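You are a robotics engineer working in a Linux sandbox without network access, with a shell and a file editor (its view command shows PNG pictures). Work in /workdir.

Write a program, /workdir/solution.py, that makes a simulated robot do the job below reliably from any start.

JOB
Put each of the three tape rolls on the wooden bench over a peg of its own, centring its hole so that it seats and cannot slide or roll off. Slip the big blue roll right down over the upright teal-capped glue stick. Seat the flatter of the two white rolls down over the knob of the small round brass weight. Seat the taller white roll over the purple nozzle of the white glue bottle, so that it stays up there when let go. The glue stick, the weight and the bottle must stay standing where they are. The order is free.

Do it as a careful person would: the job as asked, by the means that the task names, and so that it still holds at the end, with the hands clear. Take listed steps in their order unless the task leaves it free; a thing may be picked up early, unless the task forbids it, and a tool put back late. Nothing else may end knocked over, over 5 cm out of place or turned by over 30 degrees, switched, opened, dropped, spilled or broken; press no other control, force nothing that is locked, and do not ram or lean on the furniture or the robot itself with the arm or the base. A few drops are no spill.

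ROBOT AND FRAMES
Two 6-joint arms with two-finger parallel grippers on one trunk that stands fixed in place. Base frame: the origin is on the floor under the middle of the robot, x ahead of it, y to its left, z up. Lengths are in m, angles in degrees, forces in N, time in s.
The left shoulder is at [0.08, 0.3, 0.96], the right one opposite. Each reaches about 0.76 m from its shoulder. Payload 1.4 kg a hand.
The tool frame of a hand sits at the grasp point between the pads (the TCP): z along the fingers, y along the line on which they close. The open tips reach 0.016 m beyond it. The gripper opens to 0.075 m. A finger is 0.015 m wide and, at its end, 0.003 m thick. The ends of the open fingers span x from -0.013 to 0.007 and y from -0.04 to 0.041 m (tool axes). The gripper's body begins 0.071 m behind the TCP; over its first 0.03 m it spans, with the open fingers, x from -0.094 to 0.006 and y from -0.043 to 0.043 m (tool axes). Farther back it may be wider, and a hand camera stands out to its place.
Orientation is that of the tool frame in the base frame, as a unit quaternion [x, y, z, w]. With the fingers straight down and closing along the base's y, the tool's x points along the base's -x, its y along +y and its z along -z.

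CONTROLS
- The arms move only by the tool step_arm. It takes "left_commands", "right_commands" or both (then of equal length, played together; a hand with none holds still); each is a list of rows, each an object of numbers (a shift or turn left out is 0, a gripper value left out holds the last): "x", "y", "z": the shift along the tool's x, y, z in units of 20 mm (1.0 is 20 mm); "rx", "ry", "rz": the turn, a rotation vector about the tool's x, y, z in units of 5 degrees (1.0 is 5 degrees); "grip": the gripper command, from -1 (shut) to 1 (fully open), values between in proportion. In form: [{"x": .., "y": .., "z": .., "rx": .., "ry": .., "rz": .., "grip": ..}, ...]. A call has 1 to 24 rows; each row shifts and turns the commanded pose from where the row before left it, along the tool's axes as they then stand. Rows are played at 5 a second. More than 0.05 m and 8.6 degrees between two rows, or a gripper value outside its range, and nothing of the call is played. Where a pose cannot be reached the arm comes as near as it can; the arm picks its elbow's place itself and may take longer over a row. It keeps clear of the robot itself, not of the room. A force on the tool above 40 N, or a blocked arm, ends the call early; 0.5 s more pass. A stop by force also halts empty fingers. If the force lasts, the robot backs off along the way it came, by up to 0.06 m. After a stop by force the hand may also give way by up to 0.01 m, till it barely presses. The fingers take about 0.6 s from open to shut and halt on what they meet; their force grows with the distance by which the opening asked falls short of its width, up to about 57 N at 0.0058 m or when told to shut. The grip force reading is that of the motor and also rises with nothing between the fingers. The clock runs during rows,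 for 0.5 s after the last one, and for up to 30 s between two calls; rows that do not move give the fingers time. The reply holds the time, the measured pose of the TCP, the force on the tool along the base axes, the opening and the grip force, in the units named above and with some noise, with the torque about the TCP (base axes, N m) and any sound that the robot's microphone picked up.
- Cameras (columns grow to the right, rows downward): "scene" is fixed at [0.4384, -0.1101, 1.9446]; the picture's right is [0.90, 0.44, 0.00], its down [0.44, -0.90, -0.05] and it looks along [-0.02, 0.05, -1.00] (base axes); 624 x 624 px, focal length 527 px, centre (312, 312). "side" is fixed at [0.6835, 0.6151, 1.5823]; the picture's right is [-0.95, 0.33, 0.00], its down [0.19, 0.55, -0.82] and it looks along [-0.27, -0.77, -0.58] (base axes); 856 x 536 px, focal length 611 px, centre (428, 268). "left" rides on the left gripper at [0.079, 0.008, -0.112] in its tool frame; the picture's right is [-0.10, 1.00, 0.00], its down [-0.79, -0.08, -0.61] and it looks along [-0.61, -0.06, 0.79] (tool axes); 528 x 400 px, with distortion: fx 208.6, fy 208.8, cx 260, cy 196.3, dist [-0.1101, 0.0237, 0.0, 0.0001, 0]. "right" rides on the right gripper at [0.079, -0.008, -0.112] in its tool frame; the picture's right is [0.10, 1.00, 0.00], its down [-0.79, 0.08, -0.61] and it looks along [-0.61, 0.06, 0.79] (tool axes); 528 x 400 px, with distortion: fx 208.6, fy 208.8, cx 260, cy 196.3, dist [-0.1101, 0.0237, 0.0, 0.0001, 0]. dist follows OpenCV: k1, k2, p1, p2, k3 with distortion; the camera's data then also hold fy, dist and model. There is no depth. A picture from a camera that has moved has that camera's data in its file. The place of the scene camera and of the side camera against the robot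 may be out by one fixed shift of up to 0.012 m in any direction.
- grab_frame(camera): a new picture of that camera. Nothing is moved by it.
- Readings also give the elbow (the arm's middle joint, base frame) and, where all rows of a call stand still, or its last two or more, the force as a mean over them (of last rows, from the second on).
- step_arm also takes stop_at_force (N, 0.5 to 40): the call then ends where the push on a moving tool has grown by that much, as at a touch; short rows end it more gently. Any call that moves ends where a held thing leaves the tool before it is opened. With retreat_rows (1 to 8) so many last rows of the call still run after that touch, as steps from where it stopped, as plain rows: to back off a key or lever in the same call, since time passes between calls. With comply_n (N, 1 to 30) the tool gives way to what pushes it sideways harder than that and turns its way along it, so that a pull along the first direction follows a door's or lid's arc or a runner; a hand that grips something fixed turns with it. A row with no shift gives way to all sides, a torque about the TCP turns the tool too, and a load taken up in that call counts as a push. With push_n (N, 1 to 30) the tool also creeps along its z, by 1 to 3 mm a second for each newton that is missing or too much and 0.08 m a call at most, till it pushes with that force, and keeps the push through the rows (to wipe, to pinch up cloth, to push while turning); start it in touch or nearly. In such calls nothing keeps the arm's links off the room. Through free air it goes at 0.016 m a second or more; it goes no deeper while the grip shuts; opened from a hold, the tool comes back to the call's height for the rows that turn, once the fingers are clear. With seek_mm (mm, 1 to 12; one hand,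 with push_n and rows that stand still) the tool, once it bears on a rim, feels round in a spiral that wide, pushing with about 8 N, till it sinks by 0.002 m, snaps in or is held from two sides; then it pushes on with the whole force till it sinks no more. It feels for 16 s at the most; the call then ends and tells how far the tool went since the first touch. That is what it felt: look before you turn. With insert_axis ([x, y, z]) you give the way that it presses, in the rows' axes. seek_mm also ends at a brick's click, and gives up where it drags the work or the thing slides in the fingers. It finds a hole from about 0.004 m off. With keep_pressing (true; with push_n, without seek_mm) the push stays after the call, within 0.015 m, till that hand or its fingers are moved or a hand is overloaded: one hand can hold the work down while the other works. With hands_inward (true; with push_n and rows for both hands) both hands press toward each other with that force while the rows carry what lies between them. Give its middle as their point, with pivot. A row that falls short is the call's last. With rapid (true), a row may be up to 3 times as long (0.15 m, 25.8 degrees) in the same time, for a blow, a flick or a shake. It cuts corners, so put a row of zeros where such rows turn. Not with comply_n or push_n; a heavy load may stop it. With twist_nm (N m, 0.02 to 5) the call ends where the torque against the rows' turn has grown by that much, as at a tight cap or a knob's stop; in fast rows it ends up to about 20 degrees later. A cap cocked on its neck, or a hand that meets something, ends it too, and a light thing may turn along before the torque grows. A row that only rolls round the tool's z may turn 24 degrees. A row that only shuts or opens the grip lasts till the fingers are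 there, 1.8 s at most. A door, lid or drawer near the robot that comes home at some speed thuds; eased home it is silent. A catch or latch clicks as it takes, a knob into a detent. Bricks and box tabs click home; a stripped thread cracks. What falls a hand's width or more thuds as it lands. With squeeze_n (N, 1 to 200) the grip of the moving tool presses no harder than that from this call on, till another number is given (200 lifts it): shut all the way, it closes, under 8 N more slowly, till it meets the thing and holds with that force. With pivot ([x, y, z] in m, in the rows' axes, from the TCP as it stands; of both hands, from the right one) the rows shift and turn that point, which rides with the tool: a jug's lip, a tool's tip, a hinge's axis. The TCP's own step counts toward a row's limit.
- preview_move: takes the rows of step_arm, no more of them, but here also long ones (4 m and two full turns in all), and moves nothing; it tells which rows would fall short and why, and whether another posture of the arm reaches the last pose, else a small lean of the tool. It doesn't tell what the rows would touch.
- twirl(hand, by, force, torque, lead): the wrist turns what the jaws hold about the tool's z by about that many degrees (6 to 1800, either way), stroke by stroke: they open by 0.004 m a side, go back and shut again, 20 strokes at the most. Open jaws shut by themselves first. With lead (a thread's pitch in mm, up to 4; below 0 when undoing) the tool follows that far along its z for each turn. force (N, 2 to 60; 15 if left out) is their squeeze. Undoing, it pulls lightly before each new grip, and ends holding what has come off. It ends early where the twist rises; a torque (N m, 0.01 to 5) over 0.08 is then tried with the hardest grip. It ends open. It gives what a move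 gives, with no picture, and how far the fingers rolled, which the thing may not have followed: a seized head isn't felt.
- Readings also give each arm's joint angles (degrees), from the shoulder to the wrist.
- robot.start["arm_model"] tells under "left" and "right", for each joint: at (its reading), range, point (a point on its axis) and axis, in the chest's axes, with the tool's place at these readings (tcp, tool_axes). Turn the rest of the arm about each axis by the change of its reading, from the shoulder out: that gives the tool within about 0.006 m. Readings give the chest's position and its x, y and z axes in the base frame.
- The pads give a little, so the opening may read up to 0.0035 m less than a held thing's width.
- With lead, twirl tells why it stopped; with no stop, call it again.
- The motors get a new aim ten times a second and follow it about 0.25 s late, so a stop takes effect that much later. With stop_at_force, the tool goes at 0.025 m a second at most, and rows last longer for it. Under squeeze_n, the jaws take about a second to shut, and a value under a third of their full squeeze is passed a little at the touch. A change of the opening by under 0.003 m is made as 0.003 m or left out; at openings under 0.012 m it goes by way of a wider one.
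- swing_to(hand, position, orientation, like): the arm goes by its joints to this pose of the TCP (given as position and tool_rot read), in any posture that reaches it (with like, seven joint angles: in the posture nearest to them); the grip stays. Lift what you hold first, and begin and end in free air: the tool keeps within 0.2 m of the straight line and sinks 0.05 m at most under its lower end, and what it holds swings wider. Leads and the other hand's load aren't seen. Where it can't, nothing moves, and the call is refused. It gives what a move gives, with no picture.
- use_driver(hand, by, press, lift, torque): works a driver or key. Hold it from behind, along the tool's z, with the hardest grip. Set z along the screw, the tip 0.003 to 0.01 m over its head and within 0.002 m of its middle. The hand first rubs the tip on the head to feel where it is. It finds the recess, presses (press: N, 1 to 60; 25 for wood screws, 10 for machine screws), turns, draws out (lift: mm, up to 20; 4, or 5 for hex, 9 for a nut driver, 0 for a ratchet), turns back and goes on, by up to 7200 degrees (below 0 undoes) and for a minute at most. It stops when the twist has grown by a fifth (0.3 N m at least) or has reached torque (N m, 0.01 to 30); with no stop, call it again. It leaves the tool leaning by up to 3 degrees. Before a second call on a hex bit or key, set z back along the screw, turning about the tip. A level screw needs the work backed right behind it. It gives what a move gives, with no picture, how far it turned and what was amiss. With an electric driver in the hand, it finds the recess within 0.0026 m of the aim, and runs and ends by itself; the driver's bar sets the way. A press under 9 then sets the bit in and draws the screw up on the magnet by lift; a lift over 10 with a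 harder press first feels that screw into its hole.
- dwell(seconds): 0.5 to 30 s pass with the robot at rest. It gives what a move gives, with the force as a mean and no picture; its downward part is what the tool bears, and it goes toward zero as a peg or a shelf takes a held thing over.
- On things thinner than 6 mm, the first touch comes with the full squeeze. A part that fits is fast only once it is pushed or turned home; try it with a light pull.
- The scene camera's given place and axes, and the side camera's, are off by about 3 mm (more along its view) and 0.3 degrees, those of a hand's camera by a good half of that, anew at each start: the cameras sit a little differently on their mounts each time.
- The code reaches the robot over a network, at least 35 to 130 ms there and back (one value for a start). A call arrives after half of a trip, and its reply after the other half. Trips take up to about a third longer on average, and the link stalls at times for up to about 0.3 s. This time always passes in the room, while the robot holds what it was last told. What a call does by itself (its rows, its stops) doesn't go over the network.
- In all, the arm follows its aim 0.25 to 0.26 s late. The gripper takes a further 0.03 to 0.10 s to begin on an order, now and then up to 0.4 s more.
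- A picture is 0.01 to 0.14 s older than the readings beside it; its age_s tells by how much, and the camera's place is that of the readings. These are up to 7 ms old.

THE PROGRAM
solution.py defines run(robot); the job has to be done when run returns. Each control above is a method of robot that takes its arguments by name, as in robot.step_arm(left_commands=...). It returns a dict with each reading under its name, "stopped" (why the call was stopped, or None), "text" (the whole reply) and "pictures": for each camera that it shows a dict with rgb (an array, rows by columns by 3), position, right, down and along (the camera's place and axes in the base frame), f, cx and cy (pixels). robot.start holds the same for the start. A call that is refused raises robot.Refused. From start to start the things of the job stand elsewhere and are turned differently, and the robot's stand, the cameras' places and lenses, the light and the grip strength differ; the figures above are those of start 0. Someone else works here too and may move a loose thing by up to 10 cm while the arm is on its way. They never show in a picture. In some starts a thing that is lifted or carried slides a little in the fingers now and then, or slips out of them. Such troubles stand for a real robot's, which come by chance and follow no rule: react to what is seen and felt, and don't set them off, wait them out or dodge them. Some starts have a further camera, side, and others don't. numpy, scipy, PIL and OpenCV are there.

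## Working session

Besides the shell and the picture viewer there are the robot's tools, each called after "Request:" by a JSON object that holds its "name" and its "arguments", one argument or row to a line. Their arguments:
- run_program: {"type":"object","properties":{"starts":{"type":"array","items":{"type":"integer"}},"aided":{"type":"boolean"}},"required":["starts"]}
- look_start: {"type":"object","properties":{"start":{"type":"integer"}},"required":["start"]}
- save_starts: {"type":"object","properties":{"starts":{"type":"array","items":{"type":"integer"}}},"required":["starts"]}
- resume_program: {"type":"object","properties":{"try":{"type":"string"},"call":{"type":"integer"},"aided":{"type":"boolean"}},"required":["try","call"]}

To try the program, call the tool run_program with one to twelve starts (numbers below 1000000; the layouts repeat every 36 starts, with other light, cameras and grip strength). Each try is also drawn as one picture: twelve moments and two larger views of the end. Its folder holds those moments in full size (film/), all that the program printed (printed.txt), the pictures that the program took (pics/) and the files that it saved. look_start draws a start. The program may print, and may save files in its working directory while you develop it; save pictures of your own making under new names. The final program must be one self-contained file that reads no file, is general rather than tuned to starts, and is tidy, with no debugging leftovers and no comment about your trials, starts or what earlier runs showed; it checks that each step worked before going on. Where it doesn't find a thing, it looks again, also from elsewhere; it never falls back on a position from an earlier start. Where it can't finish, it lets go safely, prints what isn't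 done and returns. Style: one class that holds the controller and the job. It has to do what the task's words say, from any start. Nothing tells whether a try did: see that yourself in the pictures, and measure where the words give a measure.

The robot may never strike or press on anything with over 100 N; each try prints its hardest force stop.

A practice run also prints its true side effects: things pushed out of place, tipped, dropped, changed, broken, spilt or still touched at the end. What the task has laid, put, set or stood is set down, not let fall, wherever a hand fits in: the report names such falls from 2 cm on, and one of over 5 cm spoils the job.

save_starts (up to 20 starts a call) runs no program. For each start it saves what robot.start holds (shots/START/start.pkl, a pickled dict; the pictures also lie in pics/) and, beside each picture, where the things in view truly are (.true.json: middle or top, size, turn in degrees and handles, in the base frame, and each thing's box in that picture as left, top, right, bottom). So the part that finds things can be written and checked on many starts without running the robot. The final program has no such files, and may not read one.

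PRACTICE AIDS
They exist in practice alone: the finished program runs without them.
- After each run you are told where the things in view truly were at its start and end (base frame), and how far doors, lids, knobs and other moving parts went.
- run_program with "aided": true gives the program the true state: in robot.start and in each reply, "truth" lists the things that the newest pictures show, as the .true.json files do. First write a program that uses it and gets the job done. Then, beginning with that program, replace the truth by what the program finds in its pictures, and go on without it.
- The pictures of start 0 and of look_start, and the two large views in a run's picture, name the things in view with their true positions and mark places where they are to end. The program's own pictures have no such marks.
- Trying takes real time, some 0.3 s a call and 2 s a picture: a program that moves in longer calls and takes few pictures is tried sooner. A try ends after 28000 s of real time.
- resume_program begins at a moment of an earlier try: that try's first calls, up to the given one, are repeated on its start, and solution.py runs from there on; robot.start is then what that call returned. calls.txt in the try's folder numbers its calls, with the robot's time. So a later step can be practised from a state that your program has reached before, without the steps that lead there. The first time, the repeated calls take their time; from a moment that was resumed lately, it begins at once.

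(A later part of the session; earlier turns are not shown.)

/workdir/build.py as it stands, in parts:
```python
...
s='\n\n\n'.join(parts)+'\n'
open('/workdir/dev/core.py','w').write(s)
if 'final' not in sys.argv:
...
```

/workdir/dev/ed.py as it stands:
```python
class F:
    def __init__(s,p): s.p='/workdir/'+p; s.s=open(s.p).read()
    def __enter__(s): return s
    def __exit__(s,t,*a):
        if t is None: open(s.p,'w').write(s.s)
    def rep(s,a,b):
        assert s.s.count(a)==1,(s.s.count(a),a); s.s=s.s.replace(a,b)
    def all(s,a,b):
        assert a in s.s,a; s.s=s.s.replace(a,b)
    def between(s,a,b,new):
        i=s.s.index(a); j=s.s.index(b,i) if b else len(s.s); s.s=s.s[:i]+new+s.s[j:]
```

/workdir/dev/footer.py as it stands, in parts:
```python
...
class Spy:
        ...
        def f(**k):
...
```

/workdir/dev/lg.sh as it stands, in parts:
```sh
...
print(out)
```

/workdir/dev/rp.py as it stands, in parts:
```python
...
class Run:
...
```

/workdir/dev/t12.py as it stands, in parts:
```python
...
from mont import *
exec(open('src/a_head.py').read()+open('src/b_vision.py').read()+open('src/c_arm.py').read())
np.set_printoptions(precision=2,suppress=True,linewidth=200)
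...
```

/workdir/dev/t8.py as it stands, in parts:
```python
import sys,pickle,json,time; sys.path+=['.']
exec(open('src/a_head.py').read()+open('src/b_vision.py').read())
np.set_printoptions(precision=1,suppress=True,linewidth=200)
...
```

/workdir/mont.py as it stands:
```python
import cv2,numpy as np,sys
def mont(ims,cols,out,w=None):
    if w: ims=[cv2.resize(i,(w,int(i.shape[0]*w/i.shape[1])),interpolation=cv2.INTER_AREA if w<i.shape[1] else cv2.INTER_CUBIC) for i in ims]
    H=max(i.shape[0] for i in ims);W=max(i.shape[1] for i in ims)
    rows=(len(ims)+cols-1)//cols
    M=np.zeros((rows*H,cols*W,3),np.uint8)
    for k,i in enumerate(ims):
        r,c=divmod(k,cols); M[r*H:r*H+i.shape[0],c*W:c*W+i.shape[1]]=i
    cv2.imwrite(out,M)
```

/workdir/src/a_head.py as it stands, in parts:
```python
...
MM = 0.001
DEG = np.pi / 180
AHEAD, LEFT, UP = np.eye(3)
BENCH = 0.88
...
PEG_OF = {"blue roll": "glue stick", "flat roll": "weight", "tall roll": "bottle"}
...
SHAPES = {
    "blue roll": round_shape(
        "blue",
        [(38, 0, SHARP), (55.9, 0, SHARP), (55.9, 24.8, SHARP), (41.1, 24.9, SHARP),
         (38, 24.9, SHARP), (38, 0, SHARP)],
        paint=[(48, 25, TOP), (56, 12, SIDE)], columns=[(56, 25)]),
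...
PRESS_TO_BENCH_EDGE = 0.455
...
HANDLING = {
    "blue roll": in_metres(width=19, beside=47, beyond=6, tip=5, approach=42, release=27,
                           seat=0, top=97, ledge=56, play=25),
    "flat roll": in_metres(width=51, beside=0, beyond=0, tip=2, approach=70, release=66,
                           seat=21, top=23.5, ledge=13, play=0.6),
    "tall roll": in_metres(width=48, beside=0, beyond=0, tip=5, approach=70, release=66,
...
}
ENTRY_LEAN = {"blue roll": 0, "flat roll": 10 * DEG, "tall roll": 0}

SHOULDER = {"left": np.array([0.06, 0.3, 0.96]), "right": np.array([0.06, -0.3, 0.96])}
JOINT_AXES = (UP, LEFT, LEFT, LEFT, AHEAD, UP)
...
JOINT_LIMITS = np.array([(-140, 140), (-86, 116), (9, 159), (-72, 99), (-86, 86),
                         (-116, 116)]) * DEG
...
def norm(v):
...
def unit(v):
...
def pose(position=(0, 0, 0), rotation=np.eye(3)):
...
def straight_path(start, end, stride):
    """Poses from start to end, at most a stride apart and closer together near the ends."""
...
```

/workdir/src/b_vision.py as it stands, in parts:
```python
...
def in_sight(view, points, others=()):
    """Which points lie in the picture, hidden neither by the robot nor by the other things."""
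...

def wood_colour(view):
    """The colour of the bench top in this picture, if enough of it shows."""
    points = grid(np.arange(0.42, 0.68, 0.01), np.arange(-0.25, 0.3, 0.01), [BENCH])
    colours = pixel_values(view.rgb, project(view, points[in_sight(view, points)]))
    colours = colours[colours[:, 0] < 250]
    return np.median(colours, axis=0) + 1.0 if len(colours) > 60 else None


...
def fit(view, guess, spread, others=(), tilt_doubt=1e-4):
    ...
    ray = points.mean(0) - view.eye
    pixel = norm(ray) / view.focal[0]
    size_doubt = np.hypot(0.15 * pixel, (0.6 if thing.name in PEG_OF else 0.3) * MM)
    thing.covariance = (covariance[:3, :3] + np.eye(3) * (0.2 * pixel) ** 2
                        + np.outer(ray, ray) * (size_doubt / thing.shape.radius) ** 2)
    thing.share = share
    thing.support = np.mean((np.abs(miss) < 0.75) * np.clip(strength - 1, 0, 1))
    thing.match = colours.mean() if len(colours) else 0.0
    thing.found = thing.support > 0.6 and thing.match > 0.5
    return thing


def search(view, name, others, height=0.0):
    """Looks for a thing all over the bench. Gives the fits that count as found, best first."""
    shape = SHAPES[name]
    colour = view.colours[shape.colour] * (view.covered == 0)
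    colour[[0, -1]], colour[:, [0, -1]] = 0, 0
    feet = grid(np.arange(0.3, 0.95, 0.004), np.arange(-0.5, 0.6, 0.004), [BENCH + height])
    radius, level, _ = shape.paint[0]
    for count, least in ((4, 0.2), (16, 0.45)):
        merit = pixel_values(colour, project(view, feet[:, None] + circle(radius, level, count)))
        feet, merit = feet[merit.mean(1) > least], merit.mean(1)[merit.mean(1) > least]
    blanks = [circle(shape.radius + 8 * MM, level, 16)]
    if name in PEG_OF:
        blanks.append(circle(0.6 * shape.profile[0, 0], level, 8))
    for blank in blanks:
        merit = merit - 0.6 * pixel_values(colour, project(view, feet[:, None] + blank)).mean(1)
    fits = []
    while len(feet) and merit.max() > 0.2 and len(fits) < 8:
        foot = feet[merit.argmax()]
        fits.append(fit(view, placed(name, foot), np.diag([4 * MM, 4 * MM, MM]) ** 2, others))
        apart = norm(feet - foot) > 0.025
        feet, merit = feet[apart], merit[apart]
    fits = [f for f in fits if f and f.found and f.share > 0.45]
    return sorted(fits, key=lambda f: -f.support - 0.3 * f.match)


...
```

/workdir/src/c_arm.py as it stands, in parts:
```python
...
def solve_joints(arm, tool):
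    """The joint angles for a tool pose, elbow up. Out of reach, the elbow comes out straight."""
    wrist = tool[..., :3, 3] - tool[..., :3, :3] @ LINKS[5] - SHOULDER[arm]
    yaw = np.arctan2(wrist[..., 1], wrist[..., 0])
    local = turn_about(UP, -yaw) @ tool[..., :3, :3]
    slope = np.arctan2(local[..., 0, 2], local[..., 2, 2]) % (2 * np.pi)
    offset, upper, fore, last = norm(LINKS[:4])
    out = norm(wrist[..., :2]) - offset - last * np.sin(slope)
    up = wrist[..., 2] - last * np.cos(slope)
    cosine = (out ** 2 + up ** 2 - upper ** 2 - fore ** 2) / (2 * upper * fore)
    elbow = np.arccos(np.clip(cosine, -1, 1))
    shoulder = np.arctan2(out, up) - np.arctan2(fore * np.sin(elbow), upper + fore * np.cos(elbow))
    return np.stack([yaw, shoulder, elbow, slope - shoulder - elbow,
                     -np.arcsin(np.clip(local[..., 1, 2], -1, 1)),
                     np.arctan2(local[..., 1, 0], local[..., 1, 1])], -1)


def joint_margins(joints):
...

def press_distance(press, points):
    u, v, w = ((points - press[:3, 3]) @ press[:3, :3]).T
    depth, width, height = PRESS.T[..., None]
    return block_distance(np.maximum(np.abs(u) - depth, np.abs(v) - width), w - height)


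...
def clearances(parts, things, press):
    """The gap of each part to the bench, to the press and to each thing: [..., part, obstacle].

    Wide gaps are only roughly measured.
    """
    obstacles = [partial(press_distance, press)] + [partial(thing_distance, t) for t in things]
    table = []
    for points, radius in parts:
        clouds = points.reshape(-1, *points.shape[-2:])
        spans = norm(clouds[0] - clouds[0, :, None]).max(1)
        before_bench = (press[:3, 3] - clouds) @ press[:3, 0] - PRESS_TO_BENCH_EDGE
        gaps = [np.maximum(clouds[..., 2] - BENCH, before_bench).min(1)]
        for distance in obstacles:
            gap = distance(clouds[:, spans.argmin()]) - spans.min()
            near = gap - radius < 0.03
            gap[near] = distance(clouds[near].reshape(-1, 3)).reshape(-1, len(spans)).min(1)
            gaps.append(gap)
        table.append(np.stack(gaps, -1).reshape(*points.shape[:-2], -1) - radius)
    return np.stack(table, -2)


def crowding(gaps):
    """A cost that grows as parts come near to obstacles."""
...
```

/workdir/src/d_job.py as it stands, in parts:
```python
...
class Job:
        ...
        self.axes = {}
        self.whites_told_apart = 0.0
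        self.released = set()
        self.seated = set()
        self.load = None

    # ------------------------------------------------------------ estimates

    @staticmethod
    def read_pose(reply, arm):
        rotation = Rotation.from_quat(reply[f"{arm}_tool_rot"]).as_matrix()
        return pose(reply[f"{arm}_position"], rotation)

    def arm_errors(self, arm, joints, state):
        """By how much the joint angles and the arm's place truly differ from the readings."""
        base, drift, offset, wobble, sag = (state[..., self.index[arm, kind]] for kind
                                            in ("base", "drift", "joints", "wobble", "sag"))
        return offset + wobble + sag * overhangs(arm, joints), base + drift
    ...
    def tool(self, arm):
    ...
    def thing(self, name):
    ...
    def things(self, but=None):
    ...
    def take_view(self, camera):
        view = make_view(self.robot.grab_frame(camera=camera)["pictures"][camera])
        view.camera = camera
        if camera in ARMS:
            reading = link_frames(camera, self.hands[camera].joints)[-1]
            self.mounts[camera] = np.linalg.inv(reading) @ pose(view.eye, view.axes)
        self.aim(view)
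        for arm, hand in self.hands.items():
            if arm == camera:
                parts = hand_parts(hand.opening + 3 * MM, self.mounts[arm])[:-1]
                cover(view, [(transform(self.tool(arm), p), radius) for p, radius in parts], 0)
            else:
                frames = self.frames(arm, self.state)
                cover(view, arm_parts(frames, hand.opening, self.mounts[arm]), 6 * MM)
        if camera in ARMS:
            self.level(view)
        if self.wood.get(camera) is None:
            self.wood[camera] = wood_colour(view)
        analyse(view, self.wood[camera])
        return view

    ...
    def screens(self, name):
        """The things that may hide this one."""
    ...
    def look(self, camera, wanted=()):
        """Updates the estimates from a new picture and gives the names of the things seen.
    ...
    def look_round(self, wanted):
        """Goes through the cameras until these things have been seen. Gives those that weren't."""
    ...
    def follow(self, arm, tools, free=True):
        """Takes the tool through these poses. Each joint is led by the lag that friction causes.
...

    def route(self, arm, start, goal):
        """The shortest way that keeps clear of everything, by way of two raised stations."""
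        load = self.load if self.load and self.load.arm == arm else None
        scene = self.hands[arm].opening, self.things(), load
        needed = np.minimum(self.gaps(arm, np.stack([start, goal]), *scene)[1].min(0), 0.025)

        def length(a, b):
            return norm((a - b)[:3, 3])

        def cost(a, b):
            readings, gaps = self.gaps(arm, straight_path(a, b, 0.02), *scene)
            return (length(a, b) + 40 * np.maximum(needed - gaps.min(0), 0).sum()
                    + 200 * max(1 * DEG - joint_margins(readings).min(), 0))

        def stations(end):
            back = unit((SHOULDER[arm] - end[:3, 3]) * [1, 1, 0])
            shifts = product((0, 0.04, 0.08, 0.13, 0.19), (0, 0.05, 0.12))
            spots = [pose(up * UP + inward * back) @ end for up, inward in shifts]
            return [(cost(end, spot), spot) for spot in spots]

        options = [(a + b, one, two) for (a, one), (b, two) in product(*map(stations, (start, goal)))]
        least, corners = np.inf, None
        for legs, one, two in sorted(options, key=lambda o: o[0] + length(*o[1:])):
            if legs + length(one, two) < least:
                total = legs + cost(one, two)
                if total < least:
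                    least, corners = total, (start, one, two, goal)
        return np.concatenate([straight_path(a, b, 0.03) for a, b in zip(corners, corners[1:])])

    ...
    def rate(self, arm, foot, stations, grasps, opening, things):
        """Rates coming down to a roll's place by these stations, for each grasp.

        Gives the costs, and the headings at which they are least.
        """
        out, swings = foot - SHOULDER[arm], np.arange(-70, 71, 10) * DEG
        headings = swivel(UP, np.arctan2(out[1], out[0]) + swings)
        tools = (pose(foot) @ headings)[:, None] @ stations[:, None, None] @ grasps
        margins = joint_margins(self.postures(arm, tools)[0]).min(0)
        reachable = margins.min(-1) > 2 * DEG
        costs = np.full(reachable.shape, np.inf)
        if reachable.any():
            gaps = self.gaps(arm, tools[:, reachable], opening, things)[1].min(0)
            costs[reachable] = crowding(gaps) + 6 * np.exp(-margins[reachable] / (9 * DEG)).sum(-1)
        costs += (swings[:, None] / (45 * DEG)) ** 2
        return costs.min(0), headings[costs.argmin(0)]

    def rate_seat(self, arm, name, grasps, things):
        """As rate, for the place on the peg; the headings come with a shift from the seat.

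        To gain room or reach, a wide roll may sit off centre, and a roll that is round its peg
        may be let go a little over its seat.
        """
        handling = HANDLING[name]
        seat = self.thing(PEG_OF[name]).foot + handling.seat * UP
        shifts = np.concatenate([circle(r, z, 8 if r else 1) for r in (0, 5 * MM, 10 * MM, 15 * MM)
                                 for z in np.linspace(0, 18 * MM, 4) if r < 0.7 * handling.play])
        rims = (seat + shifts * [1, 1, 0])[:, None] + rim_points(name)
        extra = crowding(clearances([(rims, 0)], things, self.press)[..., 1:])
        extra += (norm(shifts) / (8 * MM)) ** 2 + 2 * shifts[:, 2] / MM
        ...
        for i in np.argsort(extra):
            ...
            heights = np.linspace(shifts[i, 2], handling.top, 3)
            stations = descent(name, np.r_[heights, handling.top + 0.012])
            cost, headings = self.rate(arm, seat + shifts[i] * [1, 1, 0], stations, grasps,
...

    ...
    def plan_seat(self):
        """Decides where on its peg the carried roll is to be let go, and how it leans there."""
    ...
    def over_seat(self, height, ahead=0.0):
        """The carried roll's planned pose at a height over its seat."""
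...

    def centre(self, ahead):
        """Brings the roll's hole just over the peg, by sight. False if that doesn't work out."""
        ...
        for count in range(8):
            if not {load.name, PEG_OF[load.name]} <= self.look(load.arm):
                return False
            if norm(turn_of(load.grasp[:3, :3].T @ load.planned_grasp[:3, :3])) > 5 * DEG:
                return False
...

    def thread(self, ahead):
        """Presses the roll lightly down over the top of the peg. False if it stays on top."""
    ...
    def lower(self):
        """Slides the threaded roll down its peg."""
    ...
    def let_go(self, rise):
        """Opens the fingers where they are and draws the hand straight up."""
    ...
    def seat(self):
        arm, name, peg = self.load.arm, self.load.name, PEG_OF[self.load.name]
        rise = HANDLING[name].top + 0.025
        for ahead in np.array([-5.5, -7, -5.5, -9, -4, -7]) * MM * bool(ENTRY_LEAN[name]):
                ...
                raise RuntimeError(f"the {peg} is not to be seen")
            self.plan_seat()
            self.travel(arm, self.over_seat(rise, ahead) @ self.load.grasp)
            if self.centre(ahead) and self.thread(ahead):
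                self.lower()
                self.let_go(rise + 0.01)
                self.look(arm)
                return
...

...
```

```bash
cd /workdir && python3 - <<'EOF'
import sys; sys.path+=['/workdir/dev']
from ed import *
with F('src/a_head.py') as f:
    f.rep('''"tall roll": 0}
''','''"tall roll": 0}
HEADROOM = 0.02
''')
with F('src/b_vision.py') as f:
    f.rep("def wood_colour(view):","def wood_colour(view, things):")
    f.rep("points[in_sight(view, points)]))\n    colours = colours[","points[in_sight(view, points, things)]))\n    colours = colours[")
    f.rep("    thing.found = thing.support > 0.6 and thing.match > 0.5\n",
          "    plain = share > 0.8 and thing.support + thing.match / 3 > 0.8\n    thing.found = thing.support > 0.6 and (thing.match > 0.5 or plain)\n")
    f.rep("if f and f.found and f.share > 0.45]","if f and f.support > 0.65 and f.match > 0.5 and f.share > 0.45]")
with F('src/c_arm.py') as f:
    f.rep('elbow up. Out of reach, the elbow comes out straight."""','elbow up. Out of reach, it stops at its limit."""')
    f.rep("elbow = np.arccos(np.clip(cosine, -1, 1))","elbow = np.arccos(np.clip(cosine, -1, np.cos(JOINT_LIMITS[2, 0])))")
with F('src/d_job.py') as f:
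    f.rep('''        if self.wood.get(camera) is None:
            self.wood[camera] = wood_colour(view)
''','''        wood = wood_colour(view, self.screens(None))
        self.wood[camera] = self.wood.get(camera) if wood is None else wood
''')
    f.rep('''            costs[reachable] = crowding(gaps) + 6 * np.exp(-margins[reachable] / (9 * DEG)).sum(-1)
''','''            strain = np.exp(-margins[reachable] / (9 * DEG)) @ [6, 6, 18, 6, 6, 6]
            costs[reachable] = crowding(gaps) + strain
''')
    f.rep("handling.top + 0.012]","handling.top + HEADROOM]")
    f.rep("rise = HANDLING[name].top + 0.025","rise = HANDLING[name].top + HEADROOM")
    f.rep('''            self.plan_seat()
            self.travel(arm, self.over_seat(rise, ahead) @ self.load.grasp)
            if self.centre(ahead) and self.thread(ahead):
                self.lower()
                self.let_go(rise + 0.01)
''','''            if self.carry(rise, ahead) and self.centre(ahead) and self.thread(ahead):
                self.lower()
                self.let_go(rise + 0.015)
''')
    f.rep('''    def centre(self''','''    def carry(self, height, ahead):
        """Takes the roll over its peg, with a look at both just before. False if one is amiss."""
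        load, peg = self.load, self.thing(PEG_OF[self.load.name])
        self.plan_seat()
        path = self.route(load.arm, self.over_seat(height, ahead) @ load.grasp)
        apart = norm((path @ np.linalg.inv(load.grasp))[:, :2, 3] - peg.foot[:2])
        stop = np.cumprod(apart > SHAPES[load.name].radius + 0.04).sum()
        if stop:
            self.follow(load.arm, path[:stop])
            self.look(load.arm)
            if self.look_round([peg.name]):
                return False
            self.plan_seat()
        self.travel(load.arm, self.over_seat(height, ahead) @ load.grasp)
        return True

    def centre(self''')
    f.between("    def route(self","    @staticmethod\n    def lookout",'''    def route(self, arm, goal):
        """The shortest way that keeps clear of everything, by way of two stations.

        A roll is carried low and slowly, and if possible over bare bench, in case it drops.
        """
        load = self.load if self.load and self.load.arm == arm else None
        ends, scene = (self.tool(arm), goal), (self.hands[arm].opening, self.things(), load)
        needed = np.minimum(self.gaps(arm, np.stack(ends), *scene)[1].min(0) - 2 * MM, 0.022)

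        def length(a, b):
            return norm((a - b)[:3, 3])

        def cost(a, b):
            path = straight_path(a, b, 0.02)
            readings, gaps = self.gaps(arm, path, *scene)
            risk = self.hazard(path).mean() if load else 0
            return (length(a, b) * (1 + risk) + 40 * np.maximum(needed - gaps.min(0), 0).sum()
                    + 200 * max(1 * DEG - joint_margins(readings).min(), 0))

        def stations(end):
            back = unit((SHOULDER[arm] - end[:3, 3]) * [1, 1, 0])
            shifts = product((0, 0.02, 0.045, 0.085, 0.125, 0.165, 0.2), (0, 0.05, 0.12))
            spots = [pose(up * UP + inward * back) @ end for up, inward in shifts]
            return [(cost(end, spot), spot) for spot in spots]

        options = [(a + b, one, two) for (a, one), (b, two) in product(*map(stations, ends))]
        least, corners = np.inf, None
        for legs, one, two in sorted(options, key=lambda o: o[0] + length(*o[1:])):
            if legs + length(one, two) < least:
                total = legs + cost(one, two)
                if total < least:
                    least, corners = total, (ends[0], one, two, goal)
        return np.concatenate([straight_path(a, b, 0.018 if load else 0.03)
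                               for a, b in zip(corners, corners[1:])])

    def hazard(self, tools):
        """How badly the carried roll would land from these poses: on things or off the bench."""
        feet = (tools @ np.linalg.inv(self.load.grasp))[:, :3, 3]
        gaps = [norm((feet - t.foot)[:, :2]) - t.shape.columns[0, 0] - SHAPES[self.load.name].radius
                for t in self.things()]
        gaps.append(-before_bench(self.press, feet) - 0.03)
        return 2 * np.clip(1 - np.array(gaps) / 0.025, 0, 1).sum(0)

    def travel(self, arm, goal):
        self.follow(arm, self.route(arm, goal))

''')
    f.rep('''            self.look(load.arm)
            if self.look_round([peg.name]):
''','''            if self.look_round({peg.name} - self.look(load.arm)):
''')
with F('src/c_arm.py') as f:
    f.rep('''        before_bench = (press[:3, 3] - clouds) @ press[:3, 0] - PRESS_TO_BENCH_EDGE
        gaps = [np.maximum(clouds[..., 2] - BENCH, before_bench).min(1)]
''','''        gaps = [np.maximum(clouds[..., 2] - BENCH, before_bench(press, clouds)).min(1)]
''')
    f.rep('''def press_distance(''','''def before_bench(press, points):
    return (press[:3, 3] - points) @ press[:3, 0] - PRESS_TO_BENCH_EDGE


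def press_distance(''')
EOF
python3 build.py && python3 dev/t8.py 2>&1 | tail -5
```

```text
Traceback (most recent call last):
  File "/workdir/dev/t8.py", line 8, in <module>
    t0=time.time(); v=make_view(d['pictures']['scene']); analyse(v,wood_colour(v)); room=room_axes(v); pr=find_press(v,room)
                                                                   ~~~~~~~~~~~^^^
TypeError: wood_colour() missing 1 required positional argument: 'things'
```

Request:
{"name": "run_program", "arguments": {
  "starts": [5,9,10,11,12,13,14,15,16,17,18,19],
  "aided": true
}}

```text
start 5: the program ran to its end; ended at 334 s after 154 calls; force stops 0; side effects: none; picture: runs/011_start5/film.png
truly, at the start (base frame, m): masking tape middle [0.547, 0.221, 0.892], turned -162.0 degrees; glue stick middle [0.65, 0.07, 0.928], turned 71.0 degrees; narrow tape roll middle [0.534, 0.043, 0.886], turned 154.0 degrees; brass paper weight middle [0.599, -0.046, 0.902], turned 81.0 degrees; medium tape roll middle [0.574, -0.13, 0.892], turned 15.0 degrees; glue bottle middle [0.589, -0.266, 0.967], turned 70.0 degrees; light pad middle [0.71, 0.51, 0.888], turned -90.0 degrees; right press bench drawer middle [0.708, 0.133, 0.741], slid to 0.0 (shut 0.0, open 0.385); light pad key middle [0.62, 0.662, 0.897], slid to -0.0 (shut 0.0, open 0.002)
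truly, at the end (base frame, m): masking tape middle [0.646, 0.073, 0.892], turned -149.0 degrees; glue stick middle [0.65, 0.07, 0.928], turned 71.0 degrees; narrow tape roll middle [0.599, -0.046, 0.907], turned 143.0 degrees; brass paper weight middle [0.599, -0.046, 0.902], turned 81.0 degrees; medium tape roll middle [0.593, -0.266, 1.042], turned 12.0 degrees; glue bottle middle [0.589, -0.266, 0.967], turned 70.0 degrees
truly, parts that move: right press bench drawer slides from 0 (shut) to 385 (open) mm: 0 at the start, 0 to 0 on the way, 0 at the end; light pad key slides from 0 (shut) to 2 (open) mm: -0 at the start, -0 to -0 on the way, -0 at the end; screw press platen slides from 0 (shut) to 60 (open) mm: 0 at the start, 0 to 0 on the way, 0 at the end; screw press bar turns from 0 (shut) to 200 (open) degrees: 0 at the start, 0 to 0 on the way, 0 at the end
Setback: the blue roll is no longer where it was.
  at call 11 pick
Setback: the blue roll doesn't go over the glue stick.
  at call 52 seat
calls 154 pics 60 t 334.2 real 545

start 9: the program ran to its end; ended at 197 s after 102 calls; force stops 0; side effects: none; picture: runs/011_start9/film.png
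truly, at the start (base frame, m): masking tape middle [0.501, 0.121, 0.892], turned 109.0 degrees; glue stick middle [0.627, 0.06, 0.928], turned -100.0 degrees; narrow tape roll middle [0.507, -0.013, 0.886], turned -32.0 degrees; brass paper weight middle [0.646, -0.091, 0.902], turned -5.0 degrees; medium tape roll middle [0.607, -0.184, 0.892], turned 79.0 degrees; glue bottle middle [0.643, -0.28, 0.967], turned 26.0 degrees; light pad middle [0.61, 0.51, 0.888], turned -90.0 degrees; right press bench drawer middle [0.608, 0.133, 0.741], slid to 0.0 (shut 0.0, open 0.385)
truly, at the end (base frame, m): masking tape middle [0.623, 0.057, 0.892], turned 99.0 degrees; glue stick middle [0.627, 0.06, 0.928], turned -100.0 degrees; narrow tape roll middle [0.649, -0.09, 0.907], turned -46.0 degrees; brass paper weight middle [0.648, -0.091, 0.902], turned -5.0 degrees; medium tape roll middle [0.645, -0.279, 1.042], turned 80.0 degrees; glue bottle middle [0.643, -0.28, 0.967], turned 26.0 degrees; light pad middle [0.61, 0.51, 0.888], turned -90.0 degrees
truly, parts that move: right press bench drawer slides from 0 (shut) to 385 (open) mm: 0 at the start, 0 to 0 on the way, 0 at the end; screw press platen slides from 0 (shut) to 60 (open) mm: 0 at the start, 0 to 0 on the way, 0 at the end; screw press bar turns from 0 (shut) to 200 (open) degrees: 0 at the start, 0 to 0 on the way, 0 at the end
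calls 102 pics 37 t 195.8 real 320

start 10: the program ran to its end; ended at 379 s after 191 calls; force stops 0; side effects: none; picture: runs/011_start10/film.png
truly, at the start (base frame, m): masking tape middle [0.4, 0.175, 0.892], turned 5.0 degrees; glue stick middle [0.612, 0.131, 0.928], turned -40.0 degrees; narrow tape roll middle [0.469, 0.036, 0.886], turned -147.0 degrees; brass paper weight middle [0.553, 0.008, 0.902], turned 107.0 degrees; medium tape roll middle [0.503, -0.142, 0.892], turned 109.0 degrees; glue bottle middle [0.599, -0.075, 0.967], turned 20.0 degrees; right press bench drawer middle [0.558, 0.183, 0.741], slid to 0.0 (shut 0.0, open 0.385); light pad middle [0.56, 0.56, 0.888], turned -90.0 degrees; silicone release board middle [0.75, 0.255, 0.88], turned 0.0 degrees
truly, at the end (base frame, m): masking tape middle [0.596, 0.134, 0.893], turned -15.0 degrees; glue stick middle [0.611, 0.131, 0.928], turned -40.0 degrees; narrow tape roll middle [0.598, -0.026, 0.886], turned -117.0 degrees; brass paper weight middle [0.545, 0.018, 0.902], turned 110.0 degrees; medium tape roll middle [0.6, -0.074, 1.042], turned 113.0 degrees; glue bottle middle [0.599, -0.075, 0.967], turned 20.0 degrees; light pad middle [0.56, 0.56, 0.888], turned -90.0 degrees
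truly, parts that move: right press bench drawer slides from 0 (shut) to 385 (open) mm: 0 at the start, 0 to 0 on the way, 0 at the end; screw press platen slides from 0 (shut) to 60 (open) mm: 0 at the start, 0 to 0 on the way, 0 at the end; screw press bar turns from 0 (shut) to 200 (open) degrees: 0 at the start, 0 to 0 on the way, 0 at the end
Setback: the weight is not to be seen.
  at call 125 seat
Setback: the flat roll is no longer where it was.
  at call 141 pick
Setback: the flat roll is no longer where it was.
  at call 149 pick
Setback: the left arm was stopped: stopped in row 5 (left hand): the arm was blocked; the commanded pose is now the measured one.
  at call 156 pick
Not done: the flat roll is not on the weight.
calls 191 pics 69 t 377.2 real 556

start 11: the program ran to its end; ended at 211 s after 105 calls; force stops 0; side effects: none; picture: runs/011_start11/film.png
truly, at the start (base frame, m): masking tape middle [0.517, 0.227, 0.892], turned 68.0 degrees; glue stick middle [0.651, 0.095, 0.928], turned -76.0 degrees; narrow tape roll middle [0.477, 0.038, 0.886], turned -87.0 degrees; brass paper weight middle [0.61, -0.017, 0.902], turned -173.0 degrees; medium tape roll middle [0.445, -0.104, 0.892], turned 119.0 degrees; glue bottle middle [0.626, -0.177, 0.967], turned 117.0 degrees; light pad middle [0.61, 0.51, 0.888], turned -90.0 degrees; right press bench drawer middle [0.608, 0.133, 0.741], slid to 0.0 (shut 0.0, open 0.385); light pad key middle [0.52, 0.662, 0.897], slid to -0.0 (shut 0.0, open 0.002)
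truly, at the end (base frame, m): masking tape middle [0.642, 0.094, 0.893], turned 48.0 degrees; glue stick middle [0.651, 0.095, 0.928], turned -76.0 degrees; narrow tape roll middle [0.611, -0.017, 0.907], turned -100.0 degrees; brass paper weight middle [0.61, -0.017, 0.902], turned -173.0 degrees; medium tape roll middle [0.626, -0.176, 1.042], turned 105.0 degrees; glue bottle middle [0.626, -0.177, 0.967], turned 117.0 degrees; light pad middle [0.61, 0.51, 0.888], turned -90.0 degrees
truly, parts that move: right press bench drawer slides from 0 (shut) to 385 (open) mm: 0 at the start, 0 to 0 on the way, 0 at the end; light pad key slides from 0 (shut) to 2 (open) mm: -0 at the start, -0 to -0 on the way, -0 at the end; screw press platen slides from 0 (shut) to 60 (open) mm: 0 at the start, 0 to 0 on the way, 0 at the end; screw press bar turns from 0 (shut) to 200 (open) degrees: 0 at the start, 0 to 0 on the way, 0 at the end
calls 105 pics 37 t 210.1 real 341

start 12: the program ran to its end; ended at 203 s after 101 calls; force stops 0; side effects: none; picture: runs/011_start12/film.png
truly, at the start (base frame, m): masking tape middle [0.528, 0.142, 0.892], turned 161.0 degrees; glue stick middle [0.55, 0.031, 0.928], turned 33.0 degrees; narrow tape roll middle [0.489, -0.051, 0.886], turned -115.0 degrees; brass paper weight middle [0.661, -0.242, 0.902], turned -23.0 degrees; medium tape roll middle [0.479, -0.204, 0.892], turned -165.0 degrees; glue bottle middle [0.668, -0.155, 0.967], turned 149.0 degrees; light pad middle [0.61, 0.41, 0.888], turned -90.0 degrees; light pad key middle [0.52, 0.562, 0.897], slid to -0.0 (shut 0.0, open 0.002); right press bench drawer middle [0.608, 0.033, 0.741], slid to 0.0 (shut 0.0, open 0.385)
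truly, at the end (base frame, m): masking tape middle [0.55, 0.035, 0.892], turned 168.0 degrees; glue stick middle [0.55, 0.031, 0.928], turned 33.0 degrees; narrow tape roll middle [0.661, -0.243, 0.907], turned -117.0 degrees; brass paper weight middle [0.661, -0.242, 0.902], turned -23.0 degrees; medium tape roll middle [0.669, -0.154, 1.042], turned -145.0 degrees; glue bottle middle [0.668, -0.155, 0.967], turned 149.0 degrees; light pad middle [0.61, 0.41, 0.888], turned -90.0 degrees; light pad key middle [0.52, 0.562, 0.897], slid to -0.0 (shut 0.0, open 0.002)
truly, parts that move: light pad key slides from 0 (shut) to 2 (open) mm: -0 at the start, -0 to -0 on the way, -0 at the end; right press bench drawer slides from 0 (shut) to 385 (open) mm: 0 at the start, 0 to 0 on the way, 0 at the end; screw press platen slides from 0 (shut) to 60 (open) mm: 0 at the start, 0 to 0 on the way, 0 at the end; screw press bar turns from 0 (shut) to 200 (open) degrees: 0 at the start, 0 to 0 on the way, 0 at the end
calls 101 pics 38 t 201.1 real 331

start 13: the program ran to its end; ended at 198 s after 104 calls; force stops 0; side effects: none; picture: runs/011_start13/film.png
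truly, at the start (base frame, m): masking tape middle [0.551, 0.228, 0.892], turned -25.0 degrees; glue stick middle [0.516, 0.112, 0.928], turned 36.0 degrees; narrow tape roll middle [0.417, 0.029, 0.886], turned -81.0 degrees; brass paper weight middle [0.575, -0.064, 0.902], turned -39.0 degrees; medium tape roll middle [0.429, -0.076, 0.892], turned -44.0 degrees; glue bottle middle [0.554, -0.286, 0.967], turned 74.0 degrees; light pad middle [0.61, 0.51, 0.888], turned -90.0 degrees; right press bench drawer middle [0.608, 0.133, 0.741], slid to 0.0 (shut 0.0, open 0.385)
truly, at the end (base frame, m): masking tape middle [0.519, 0.115, 0.892], turned -35.0 degrees; glue stick middle [0.516, 0.112, 0.928], turned 36.0 degrees; narrow tape roll middle [0.574, -0.065, 0.907], turned -100.0 degrees; brass paper weight middle [0.575, -0.064, 0.902], turned -39.0 degrees; medium tape roll middle [0.556, -0.286, 1.042], turned -73.0 degrees; glue bottle middle [0.554, -0.286, 0.967], turned 74.0 degrees; light pad middle [0.61, 0.51, 0.888], turned -90.0 degrees
truly, parts that move: right press bench drawer slides from 0 (shut) to 385 (open) mm: 0 at the start, 0 to 0 on the way, 0 at the end; light pad key slides from 0 (shut) to 2 (open) mm: -0 at the start, -0 to -0 on the way, -0 at the end; screw press platen slides from 0 (shut) to 60 (open) mm: 0 at the start, 0 to 0 on the way, 0 at the end; screw press bar turns from 0 (shut) to 200 (open) degrees: 0 at the start, 0 to 0 on the way, 0 at the end
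calls 104 pics 38 t 196.9 real 324

start 14: the program ran to its end; ended at 199 s after 105 calls; force stops 0; side effects: none; picture: runs/011_start14/film.png
truly, at the start (base frame, m): masking tape middle [0.47, 0.116, 0.892], turned -83.0 degrees; glue stick middle [0.546, 0.009, 0.928], turned 100.0 degrees; narrow tape roll middle [0.404, -0.023, 0.886], turned -17.0 degrees; brass paper weight middle [0.524, -0.114, 0.902], turned -136.0 degrees; medium tape roll middle [0.408, -0.128, 0.892], turned -54.0 degrees; glue bottle middle [0.55, -0.273, 0.967], turned 119.0 degrees; light pad middle [0.56, 0.46, 0.888], turned -90.0 degrees; light pad key middle [0.47, 0.612, 0.897], slid to -0.0 (shut 0.0, open 0.002); right press bench drawer middle [0.558, 0.083, 0.741], slid to 0.0 (shut 0.0, open 0.385)
truly, at the end (base frame, m): masking tape middle [0.546, 0.014, 0.892], turned -74.0 degrees; glue stick middle [0.546, 0.009, 0.928], turned 100.0 degrees; narrow tape roll middle [0.525, -0.113, 0.907], turned -33.0 degrees; brass paper weight middle [0.524, -0.114, 0.902], turned -136.0 degrees; medium tape roll middle [0.554, -0.272, 1.042], turned -76.0 degrees; glue bottle middle [0.55, -0.273, 0.967], turned 119.0 degrees; light pad middle [0.56, 0.46, 0.888], turned -90.0 degrees; light pad key middle [0.47, 0.612, 0.897], slid to -0.0 (shut 0.0, open 0.002)
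truly, parts that move: light pad key slides from 0 (shut) to 2 (open) mm: -0 at the start, -0 to -0 on the way, -0 at the end; right press bench drawer slides from 0 (shut) to 385 (open) mm: 0 at the start, 0 to 0 on the way, 0 at the end; screw press platen slides from 0 (shut) to 60 (open) mm: 0 at the start, 0 to 0 on the way, 0 at the end; screw press bar turns from 0 (shut) to 200 (open) degrees: 0 at the start, 0 to 0 on the way, 0 at the end
calls 105 pics 40 t 198.0 real 334

start 15: the program ran to its end; ended at 394 s after 211 calls; force stops 0; side effects: none; picture: runs/011_start15/film.png
truly, at the start (base frame, m): masking tape middle [0.501, 0.143, 0.892], turned 120.0 degrees; glue stick middle [0.659, 0.072, 0.928], turned 114.0 degrees; narrow tape roll middle [0.44, -0.018, 0.886], turned 176.0 degrees; brass paper weight middle [0.68, -0.134, 0.902], turned 31.0 degrees; medium tape roll middle [0.526, -0.176, 0.892], turned 82.0 degrees; glue bottle middle [0.531, -0.083, 0.967], turned 129.0 degrees; light pad middle [0.61, 0.51, 0.888], turned -90.0 degrees; right press bench drawer middle [0.608, 0.133, 0.741], slid to 0.0 (shut 0.0, open 0.385); light pad key middle [0.52, 0.662, 0.897], slid to -0.0 (shut 0.0, open 0.002)
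truly, at the end (base frame, m): masking tape middle [0.643, 0.072, 0.892], turned 109.0 degrees; glue stick middle [0.659, 0.072, 0.928], turned 114.0 degrees; narrow tape roll middle [0.68, -0.134, 0.909], turned 144.0 degrees; brass paper weight middle [0.68, -0.134, 0.902], turned 30.0 degrees; medium tape roll middle [0.532, -0.082, 1.042], turned 75.0 degrees; glue bottle middle [0.531, -0.083, 0.967], turned 129.0 degrees; light pad middle [0.61, 0.51, 0.888], turned -90.0 degrees
truly, parts that move: right press bench drawer slides from 0 (shut) to 385 (open) mm: 0 at the start, 0 to 0 on the way, 0 at the end; light pad key slides from 0 (shut) to 2 (open) mm: -0 at the start, -0 to -0 on the way, -0 at the end; screw press platen slides from 0 (shut) to 60 (open) mm: 0 at the start, 0 to 0 on the way, 0 at the end; screw press bar turns from 0 (shut) to 200 (open) degrees: 0 at the start, 0 to 0 on the way, 0 at the end
Setback: the flat roll doesn't go over the weight.
  at call 158 seat
calls 211 pics 87 t 392.3 real 632

start 16: the program ran to its end; ended at 200 s after 100 calls; force stops 0; side effects: none; picture: runs/011_start16/film.png
truly, at the start (base frame, m): masking tape middle [0.543, 0.222, 0.892], turned 26.0 degrees; glue stick middle [0.604, 0.033, 0.928], turned -94.0 degrees; narrow tape roll middle [0.435, 0.014, 0.886], turned -146.0 degrees; brass paper weight middle [0.577, -0.173, 0.902], turned 135.0 degrees; medium tape roll middle [0.49, -0.077, 0.892], turned 62.0 degrees; glue bottle middle [0.588, -0.288, 0.967], turned 60.0 degrees; light pad middle [0.61, 0.51, 0.888], turned -90.0 degrees; right press bench drawer middle [0.608, 0.133, 0.741], slid to 0.0 (shut 0.0, open 0.385); light pad key middle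 [0.52, 0.662, 0.897], slid to -0.0 (shut 0.0, open 0.002)
truly, at the end (base frame, m): masking tape middle [0.601, 0.038, 0.892], turned 15.0 degrees; glue stick middle [0.604, 0.033, 0.928], turned -94.0 degrees; narrow tape roll middle [0.577, -0.174, 0.907], turned -173.0 degrees; brass paper weight middle [0.577, -0.173, 0.902], turned 135.0 degrees; medium tape roll middle [0.588, -0.288, 1.042], turned 36.0 degrees; glue bottle middle [0.588, -0.288, 0.967], turned 60.0 degrees; light pad middle [0.61, 0.51, 0.888], turned -90.0 degrees
truly, parts that move: right press bench drawer slides from 0 (shut) to 385 (open) mm: 0 at the start, 0 to 0 on the way, 0 at the end; light pad key slides from 0 (shut) to 2 (open) mm: -0 at the start, -0 to -0 on the way, -0 at the end; screw press platen slides from 0 (shut) to 60 (open) mm: 0 at the start, 0 to 0 on the way, 0 at the end; screw press bar turns from 0 (shut) to 200 (open) degrees: 0 at the start, 0 to 0 on the way, 0 at the end
calls 100 pics 37 t 198.4 real 324

start 17: the program ran to its end; ended at 205 s after 99 calls; force stops 0; side effects: none; picture: runs/011_start17/film.png
truly, at the start (base frame, m): masking tape middle [0.547, 0.167, 0.892], turned 98.0 degrees; glue stick middle [0.572, -0.013, 0.928], turned -157.0 degrees; narrow tape roll middle [0.48, -0.081, 0.886], turned 83.0 degrees; brass paper weight middle [0.493, 0.053, 0.902], turned 168.0 degrees; medium tape roll middle [0.499, -0.218, 0.892], turned -117.0 degrees; glue bottle middle [0.627, -0.205, 0.967], turned 176.0 degrees; light pad middle [0.61, 0.51, 0.888], turned -90.0 degrees; right press bench drawer middle [0.608, 0.133, 0.741], slid to 0.0 (shut 0.0, open 0.385); light pad key middle [0.52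, 0.662, 0.897], slid to -0.0 (shut 0.0, open 0.002)
truly, at the end (base frame, m): masking tape middle [0.57, -0.017, 0.892], turned 86.0 degrees; glue stick middle [0.572, -0.013, 0.928], turned -157.0 degrees; narrow tape roll middle [0.495, 0.053, 0.907], turned 94.0 degrees; brass paper weight middle [0.494, 0.053, 0.902], turned 168.0 degrees; medium tape roll middle [0.626, -0.205, 1.042], turned -118.0 degrees; glue bottle middle [0.627, -0.205, 0.967], turned 176.0 degrees; light pad middle [0.61, 0.51, 0.888], turned -90.0 degrees
truly, parts that move: right press bench drawer slides from 0 (shut) to 385 (open) mm: 0 at the start, 0 to 0 on the way, 0 at the end; light pad key slides from 0 (shut) to 2 (open) mm: -0 at the start, -0 to -0 on the way, -0 at the end; screw press platen slides from 0 (shut) to 60 (open) mm: 0 at the start, 0 to 0 on the way, 0 at the end; screw press bar turns from 0 (shut) to 200 (open) degrees: 0 at the start, 0 to 0 on the way, 0 at the end
calls 99 pics 37 t 203.6 real 347

start 18: the program ran to its end; ended at 200 s after 102 calls; force stops 0; side effects: none; picture: runs/011_start18/film.png
truly, at the start (base frame, m): masking tape middle [0.496, 0.248, 0.892], turned 151.0 degrees; glue stick middle [0.565, 0.12, 0.928], turned -129.0 degrees; narrow tape roll middle [0.45, -0.022, 0.886], turned 11.0 degrees; brass paper weight middle [0.573, -0.02, 0.902], turned -16.0 degrees; medium tape roll middle [0.425, -0.138, 0.892], turned 85.0 degrees; glue bottle middle [0.658, -0.149, 0.967], turned 128.0 degrees; light pad middle [0.61, 0.51, 0.888], turned -90.0 degrees; right press bench drawer middle [0.608, 0.133, 0.741], slid to 0.0 (shut 0.0, open 0.385)
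truly, at the end (base frame, m): masking tape middle [0.562, 0.117, 0.892], turned 130.0 degrees; glue stick middle [0.565, 0.12, 0.928], turned -129.0 degrees; narrow tape roll middle [0.573, -0.02, 0.907], turned 5.0 degrees; brass paper weight middle [0.575, -0.019, 0.902], turned -16.0 degrees; medium tape roll middle [0.659, -0.15, 1.042], turned 105.0 degrees; glue bottle middle [0.658, -0.149, 0.967], turned 128.0 degrees; light pad middle [0.61, 0.51, 0.888], turned -90.0 degrees
truly, parts that move: right press bench drawer slides from 0 (shut) to 385 (open) mm: 0 at the start, 0 to 0 on the way, 0 at the end; screw press platen slides from 0 (shut) to 60 (open) mm: 0 at the start, 0 to 0 on the way, 0 at the end; screw press bar turns from 0 (shut) to 200 (open) degrees: 0 at the start, 0 to 0 on the way, 0 at the end
calls 102 pics 38 t 199.0 real 322

start 19: the program ran to its end; ended at 204 s after 99 calls; force stops 0; side effects: none; picture: runs/011_start19/film.png
truly, at the start (base frame, m): masking tape middle [0.504, 0.221, 0.892], turned -77.0 degrees; glue stick middle [0.609, 0.197, 0.928], turned -165.0 degrees; narrow tape roll middle [0.541, 0.096, 0.886], turned 114.0 degrees; brass paper weight middle [0.63, -0.042, 0.902], turned 137.0 degrees; medium tape roll middle [0.49, -0.159, 0.892], turned -89.0 degrees; glue bottle middle [0.593, -0.13, 0.967], turned -9.0 degrees; right press bench drawer middle [0.558, 0.183, 0.741], slid to 0.0 (shut 0.0, open 0.385); light pad middle [0.56, 0.56, 0.888], turned -90.0 degrees; silicone release board middle [0.75, 0.255, 0.88], turned 0.0 degrees
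truly, at the end (base frame, m): masking tape middle [0.609, 0.202, 0.893], turned -77.0 degrees; glue stick middle [0.609, 0.197, 0.928], turned -165.0 degrees; narrow tape roll middle [0.631, -0.043, 0.909], turned 115.0 degrees; brass paper weight middle [0.63, -0.042, 0.902], turned 137.0 degrees; medium tape roll middle [0.594, -0.129, 1.042], turned -90.0 degrees; glue bottle middle [0.593, -0.13, 0.967], turned -9.0 degrees; light pad middle [0.56, 0.56, 0.888], turned -90.0 degrees
truly, parts that move: right press bench drawer slides from 0 (shut) to 385 (open) mm: 0 at the start, 0 to 0 on the way, 0 at the end; screw press platen slides from 0 (shut) to 60 (open) mm: 0 at the start, 0 to 0 on the way, 0 at the end; screw press bar turns from 0 (shut) to 200 (open) degrees: 0 at the start, 0 to 0 on the way, 0 at the end
calls 99 pics 37 t 202.4 real 349
```

```bash
cd /workdir && dev/lg.sh 011_start5 10 36 | cut -c1-150; dev/lg.sh 011_start15 78 112 | cut -c1-150; python3 - <<'EOF'
import sys; sys.path+=['/workdir/dev']
from rp import *
for s in (15,19,18,9):
    r=Run('011_start%d'%s); T={}
    for c in r.calls:
        for x in c[2].get('truth') or []: T[x['name']]=x
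    print(s,T['narrow tape roll'])
EOF
```

```text
#10 L 18 [288.8 -25.6 -104.2] off [-.5 -1.4 -3.]
#11 L !blue:.57 glue:.88/.8/1
FAILED pick
STEP lift
#12 L 5 [0. 0. 40.] off [-1.2 .6 -.8]
STEP park
#13 L 17 [-280.3 40.3 71.8] off [-1.2 -.8 1.8]
#14 scene glue:.96/.8/1 blue:.88
PLAN blue roll L cost 12.5 p51 heading -9 53.4s
STEP pick
#15 grip L {'grip': .1200000000000001} .0418
#16 L 18 [281.9 -26.8 -107.4] off [.6 2.3 -3.]
#17 L blue:.71 glue:.86/.8/1
#18 L 5 [-.7 -1.3 -38.2] off [-.5 1. -.8]
#19 L blue:.79 glue:.76/.8/1
#20 L 4 [.5 -1.7 -25.3] off [-.5 1.4 -2.2]
#21 L blue:.76/1/.9 glue:.82/.8/.8
#22 L 2 [.7 -1.7 -8.3] off [-.3 .6 .4]
#23 grip L {'grip': -1.0} .0207
#24 L 5 [0. 0. 35.] off [-2.6 .7 -5.6]
#25 L glue:.93/.9/.5 !blue:.18/.6/.8 14,9,2 in [14.5 -46.6 13.5] p51.1 s.3 t.6 rel [-104.2 153.5 28.1] err [-4.7 -1.6 1.3] [-4.6 -1.1 1.1]
STEP seat
#26 scene glue:.96/.8/1
#27 L 15 [53.8 -58.1 88.] off [-.4 .3 -1.5]
#28 L !glue:.55/.3/.7 !blue:.13/.5/.8 in [14.5 -46.6 13.5] p51.1 s.3 t.6 rel [-60.6 85.7 112.5] err [-5.4 -3.9 .7] [-4.7 -1.5 1.1]
#29 scene glue:.96/.8/1
#30 L 12 [77.2 -59. 6.9] off [-.6 -0. -2.5]
#31 L glue:.71/.7/1 !blue:.17/.6/.8 in [14.5 -46.6 13.5] p51.1 s.3 t2.2 rel [-4.7 5. 117.2] err [-7.6 -3.6 .3] [-5.5 -1.5 1.1]
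#32 L 1 [0. 0. 2.8] off [-.2 .6 .1]
#33 scene glue:.79/.9/.5
#34 L 5 [12.1 2.9 -.8] off [-.5 -0. 2.5]
#35 L glue:.88/.9/.9 !blue:.12/.6/.8 in [14.5 -46.6 13.5] p51.1 s.3 t2.9 rel [-1.2 3.4 122.] err [-7.4 -2.8 .1] [-5.6 -1.3 1.]
#36 L 1 [0. 0. 0.] off [-.2 -.5 -1.2]

#78 R 3 [.7 1.3 -22.9] off [.2 .5 -.1]
#79 R !flat:.62/.0/1 weig:1.00/1/.8
#80 R 2 [-.3 0. -9.8] off [-.1 .1 .6]
#81 R 1 [-.2 -.7 -1.2] off [1.2 -0. .6]
#82 grip R {'grip': -1.0} .0506
#83 R 5 [0. 0. 35.] off [.7 -.4 1.9]
#84 R weig:.89/1/.7 flat:.19/.6/.8 in [11. 1.2 11.3] p54.6 s-.8 t.5 rel [-244.6 114.7 38.] err [-4.8 -5.6 .6] [-.2 -3.3 -.3]
STEP seat
#85 scene weig:.85
#87 R 30 [127. -159.2 188.1] off [.3 .4 -1.2]
#88 R flat:.23/.6/.9 in [11.3 2.3 9.5] p55.0 s-1.4 t8.9 rel [-75.6 2.2 229.2] err [-6.7 -4.4 -.3] [-.2 -3.2 -.3]
#89 scene weig:.81/.7/.4
#90 R 17 [66.5 -21.7 -164.8] off [.1 .9 -.2]
#91 R weig:.90 flat:.26/.6/.9 in [14.2 2. 5.2] p55.5 s-.5 t9.2 rel [-10.5 -1.9 64.] err [-11.6 -4.3 -.5] [-.2 -3.3 -.3]
#92 R 2 [4.9 -1. -6.4] off [-.2 -.1 1.5]
#93 R 1 [.3 .4 -7.1] off [-.6 -0. -.3]
#94 R weig:.93 flat:.23/.4/.9 in [13.7 2.1 6.5] p54.5 s-.6 t11.2 rel [-4.1 -1.3 52.] err [-10.4 -3.9 -1.5] [-.2 -3.2 -.3]
#95 R 8 [5.5 .2 -17.5] off [3.3 -.6 14.3]
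#96 R 3 [0. 0. 16.1] off [.7 -.2 -7.2]
#97 scene
#98 side
#99 L weig:.78
#100 R 4 [-11.3 1.1 7.4] off [.1 -.5 1.9]
#101 R weig:.84 flat:.80/.1/.8 in [16.6 2.3 2.1] p55.8 s-.1 t8.9 rel [-11.7 -3. 66.7] err [-15.8 -5.2 -1.8] [-.1 -3.1 -.3]
#102 R 2 [4.8 -.3 -9.] off [-.9 -.3 -3.6]
#103 R 1 [.9 .5 -2.1] off [1.4 .4 2.1]
#104 R weig:.74 flat:.25/.4/.9 in [16.7 2.5 1.5] p55.9 s-.4 t10.4 rel [-6.8 -.9 53.7] err [-16.5 -5.4 -2.8] [.3 -3.2 -.3]
#105 R 8 [8. -.8 -19.2] off [3.1 -.8 13.5]
#106 R 3 [0. 0. 16.9] off [-1.2 .7 .3]
#107 scene
#108 sweig:1.00/1/.2
#109 R 3 [-8.2 .1 -.3] off [-1.6 .1 -7.6]
#110 R weig:.75 flat:.23/.5/.9 in [15.7 2.4 2.7] p55.8 s-.4 t9.1 rel [-6. -2.1 57.4] err [-15.3 -5.8 -2.] [.6 -3.5 -.3]
#111 R 1 [.6 .6 -5.7] off [.7 -.8 2.1]
#112 R weig:.75 flat:.26/.5/.9 in [15.8 2.1 3.5] p55.5 s-.2 t10.7 rel [-3.9 -1.7 53.8] err [-14.2 -5.4 -1.7] [.7 -3.5 -.3]
15 {'name': 'narrow tape roll', 'centre': [0.68, -0.134, 0.909], 'size': [0.052, 0.052, 0.012], 'yaw': 144.0, 'tilt': 5, 'foot_top_z': [0.9, 0.919]}
19 {'name': 'narrow tape roll', 'centre': [0.631, -0.043, 0.909], 'size': [0.052, 0.052, 0.012], 'yaw': 115.0, 'tilt': 5, 'foot_top_z': [0.9, 0.918]}
18 {'name': 'narrow tape roll', 'centre': [0.573, -0.02, 0.907], 'size': [0.052, 0.052, 0.012], 'yaw': 5.0, 'tilt': 0, 'foot_top_z': [0.9, 0.913]}
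9 {'name': 'narrow tape roll', 'centre': [0.649, -0.09, 0.907], 'size': [0.052, 0.052, 0.012], 'yaw': -46.0, 'tilt': 0, 'foot_top_z': [0.9, 0.913]}
```

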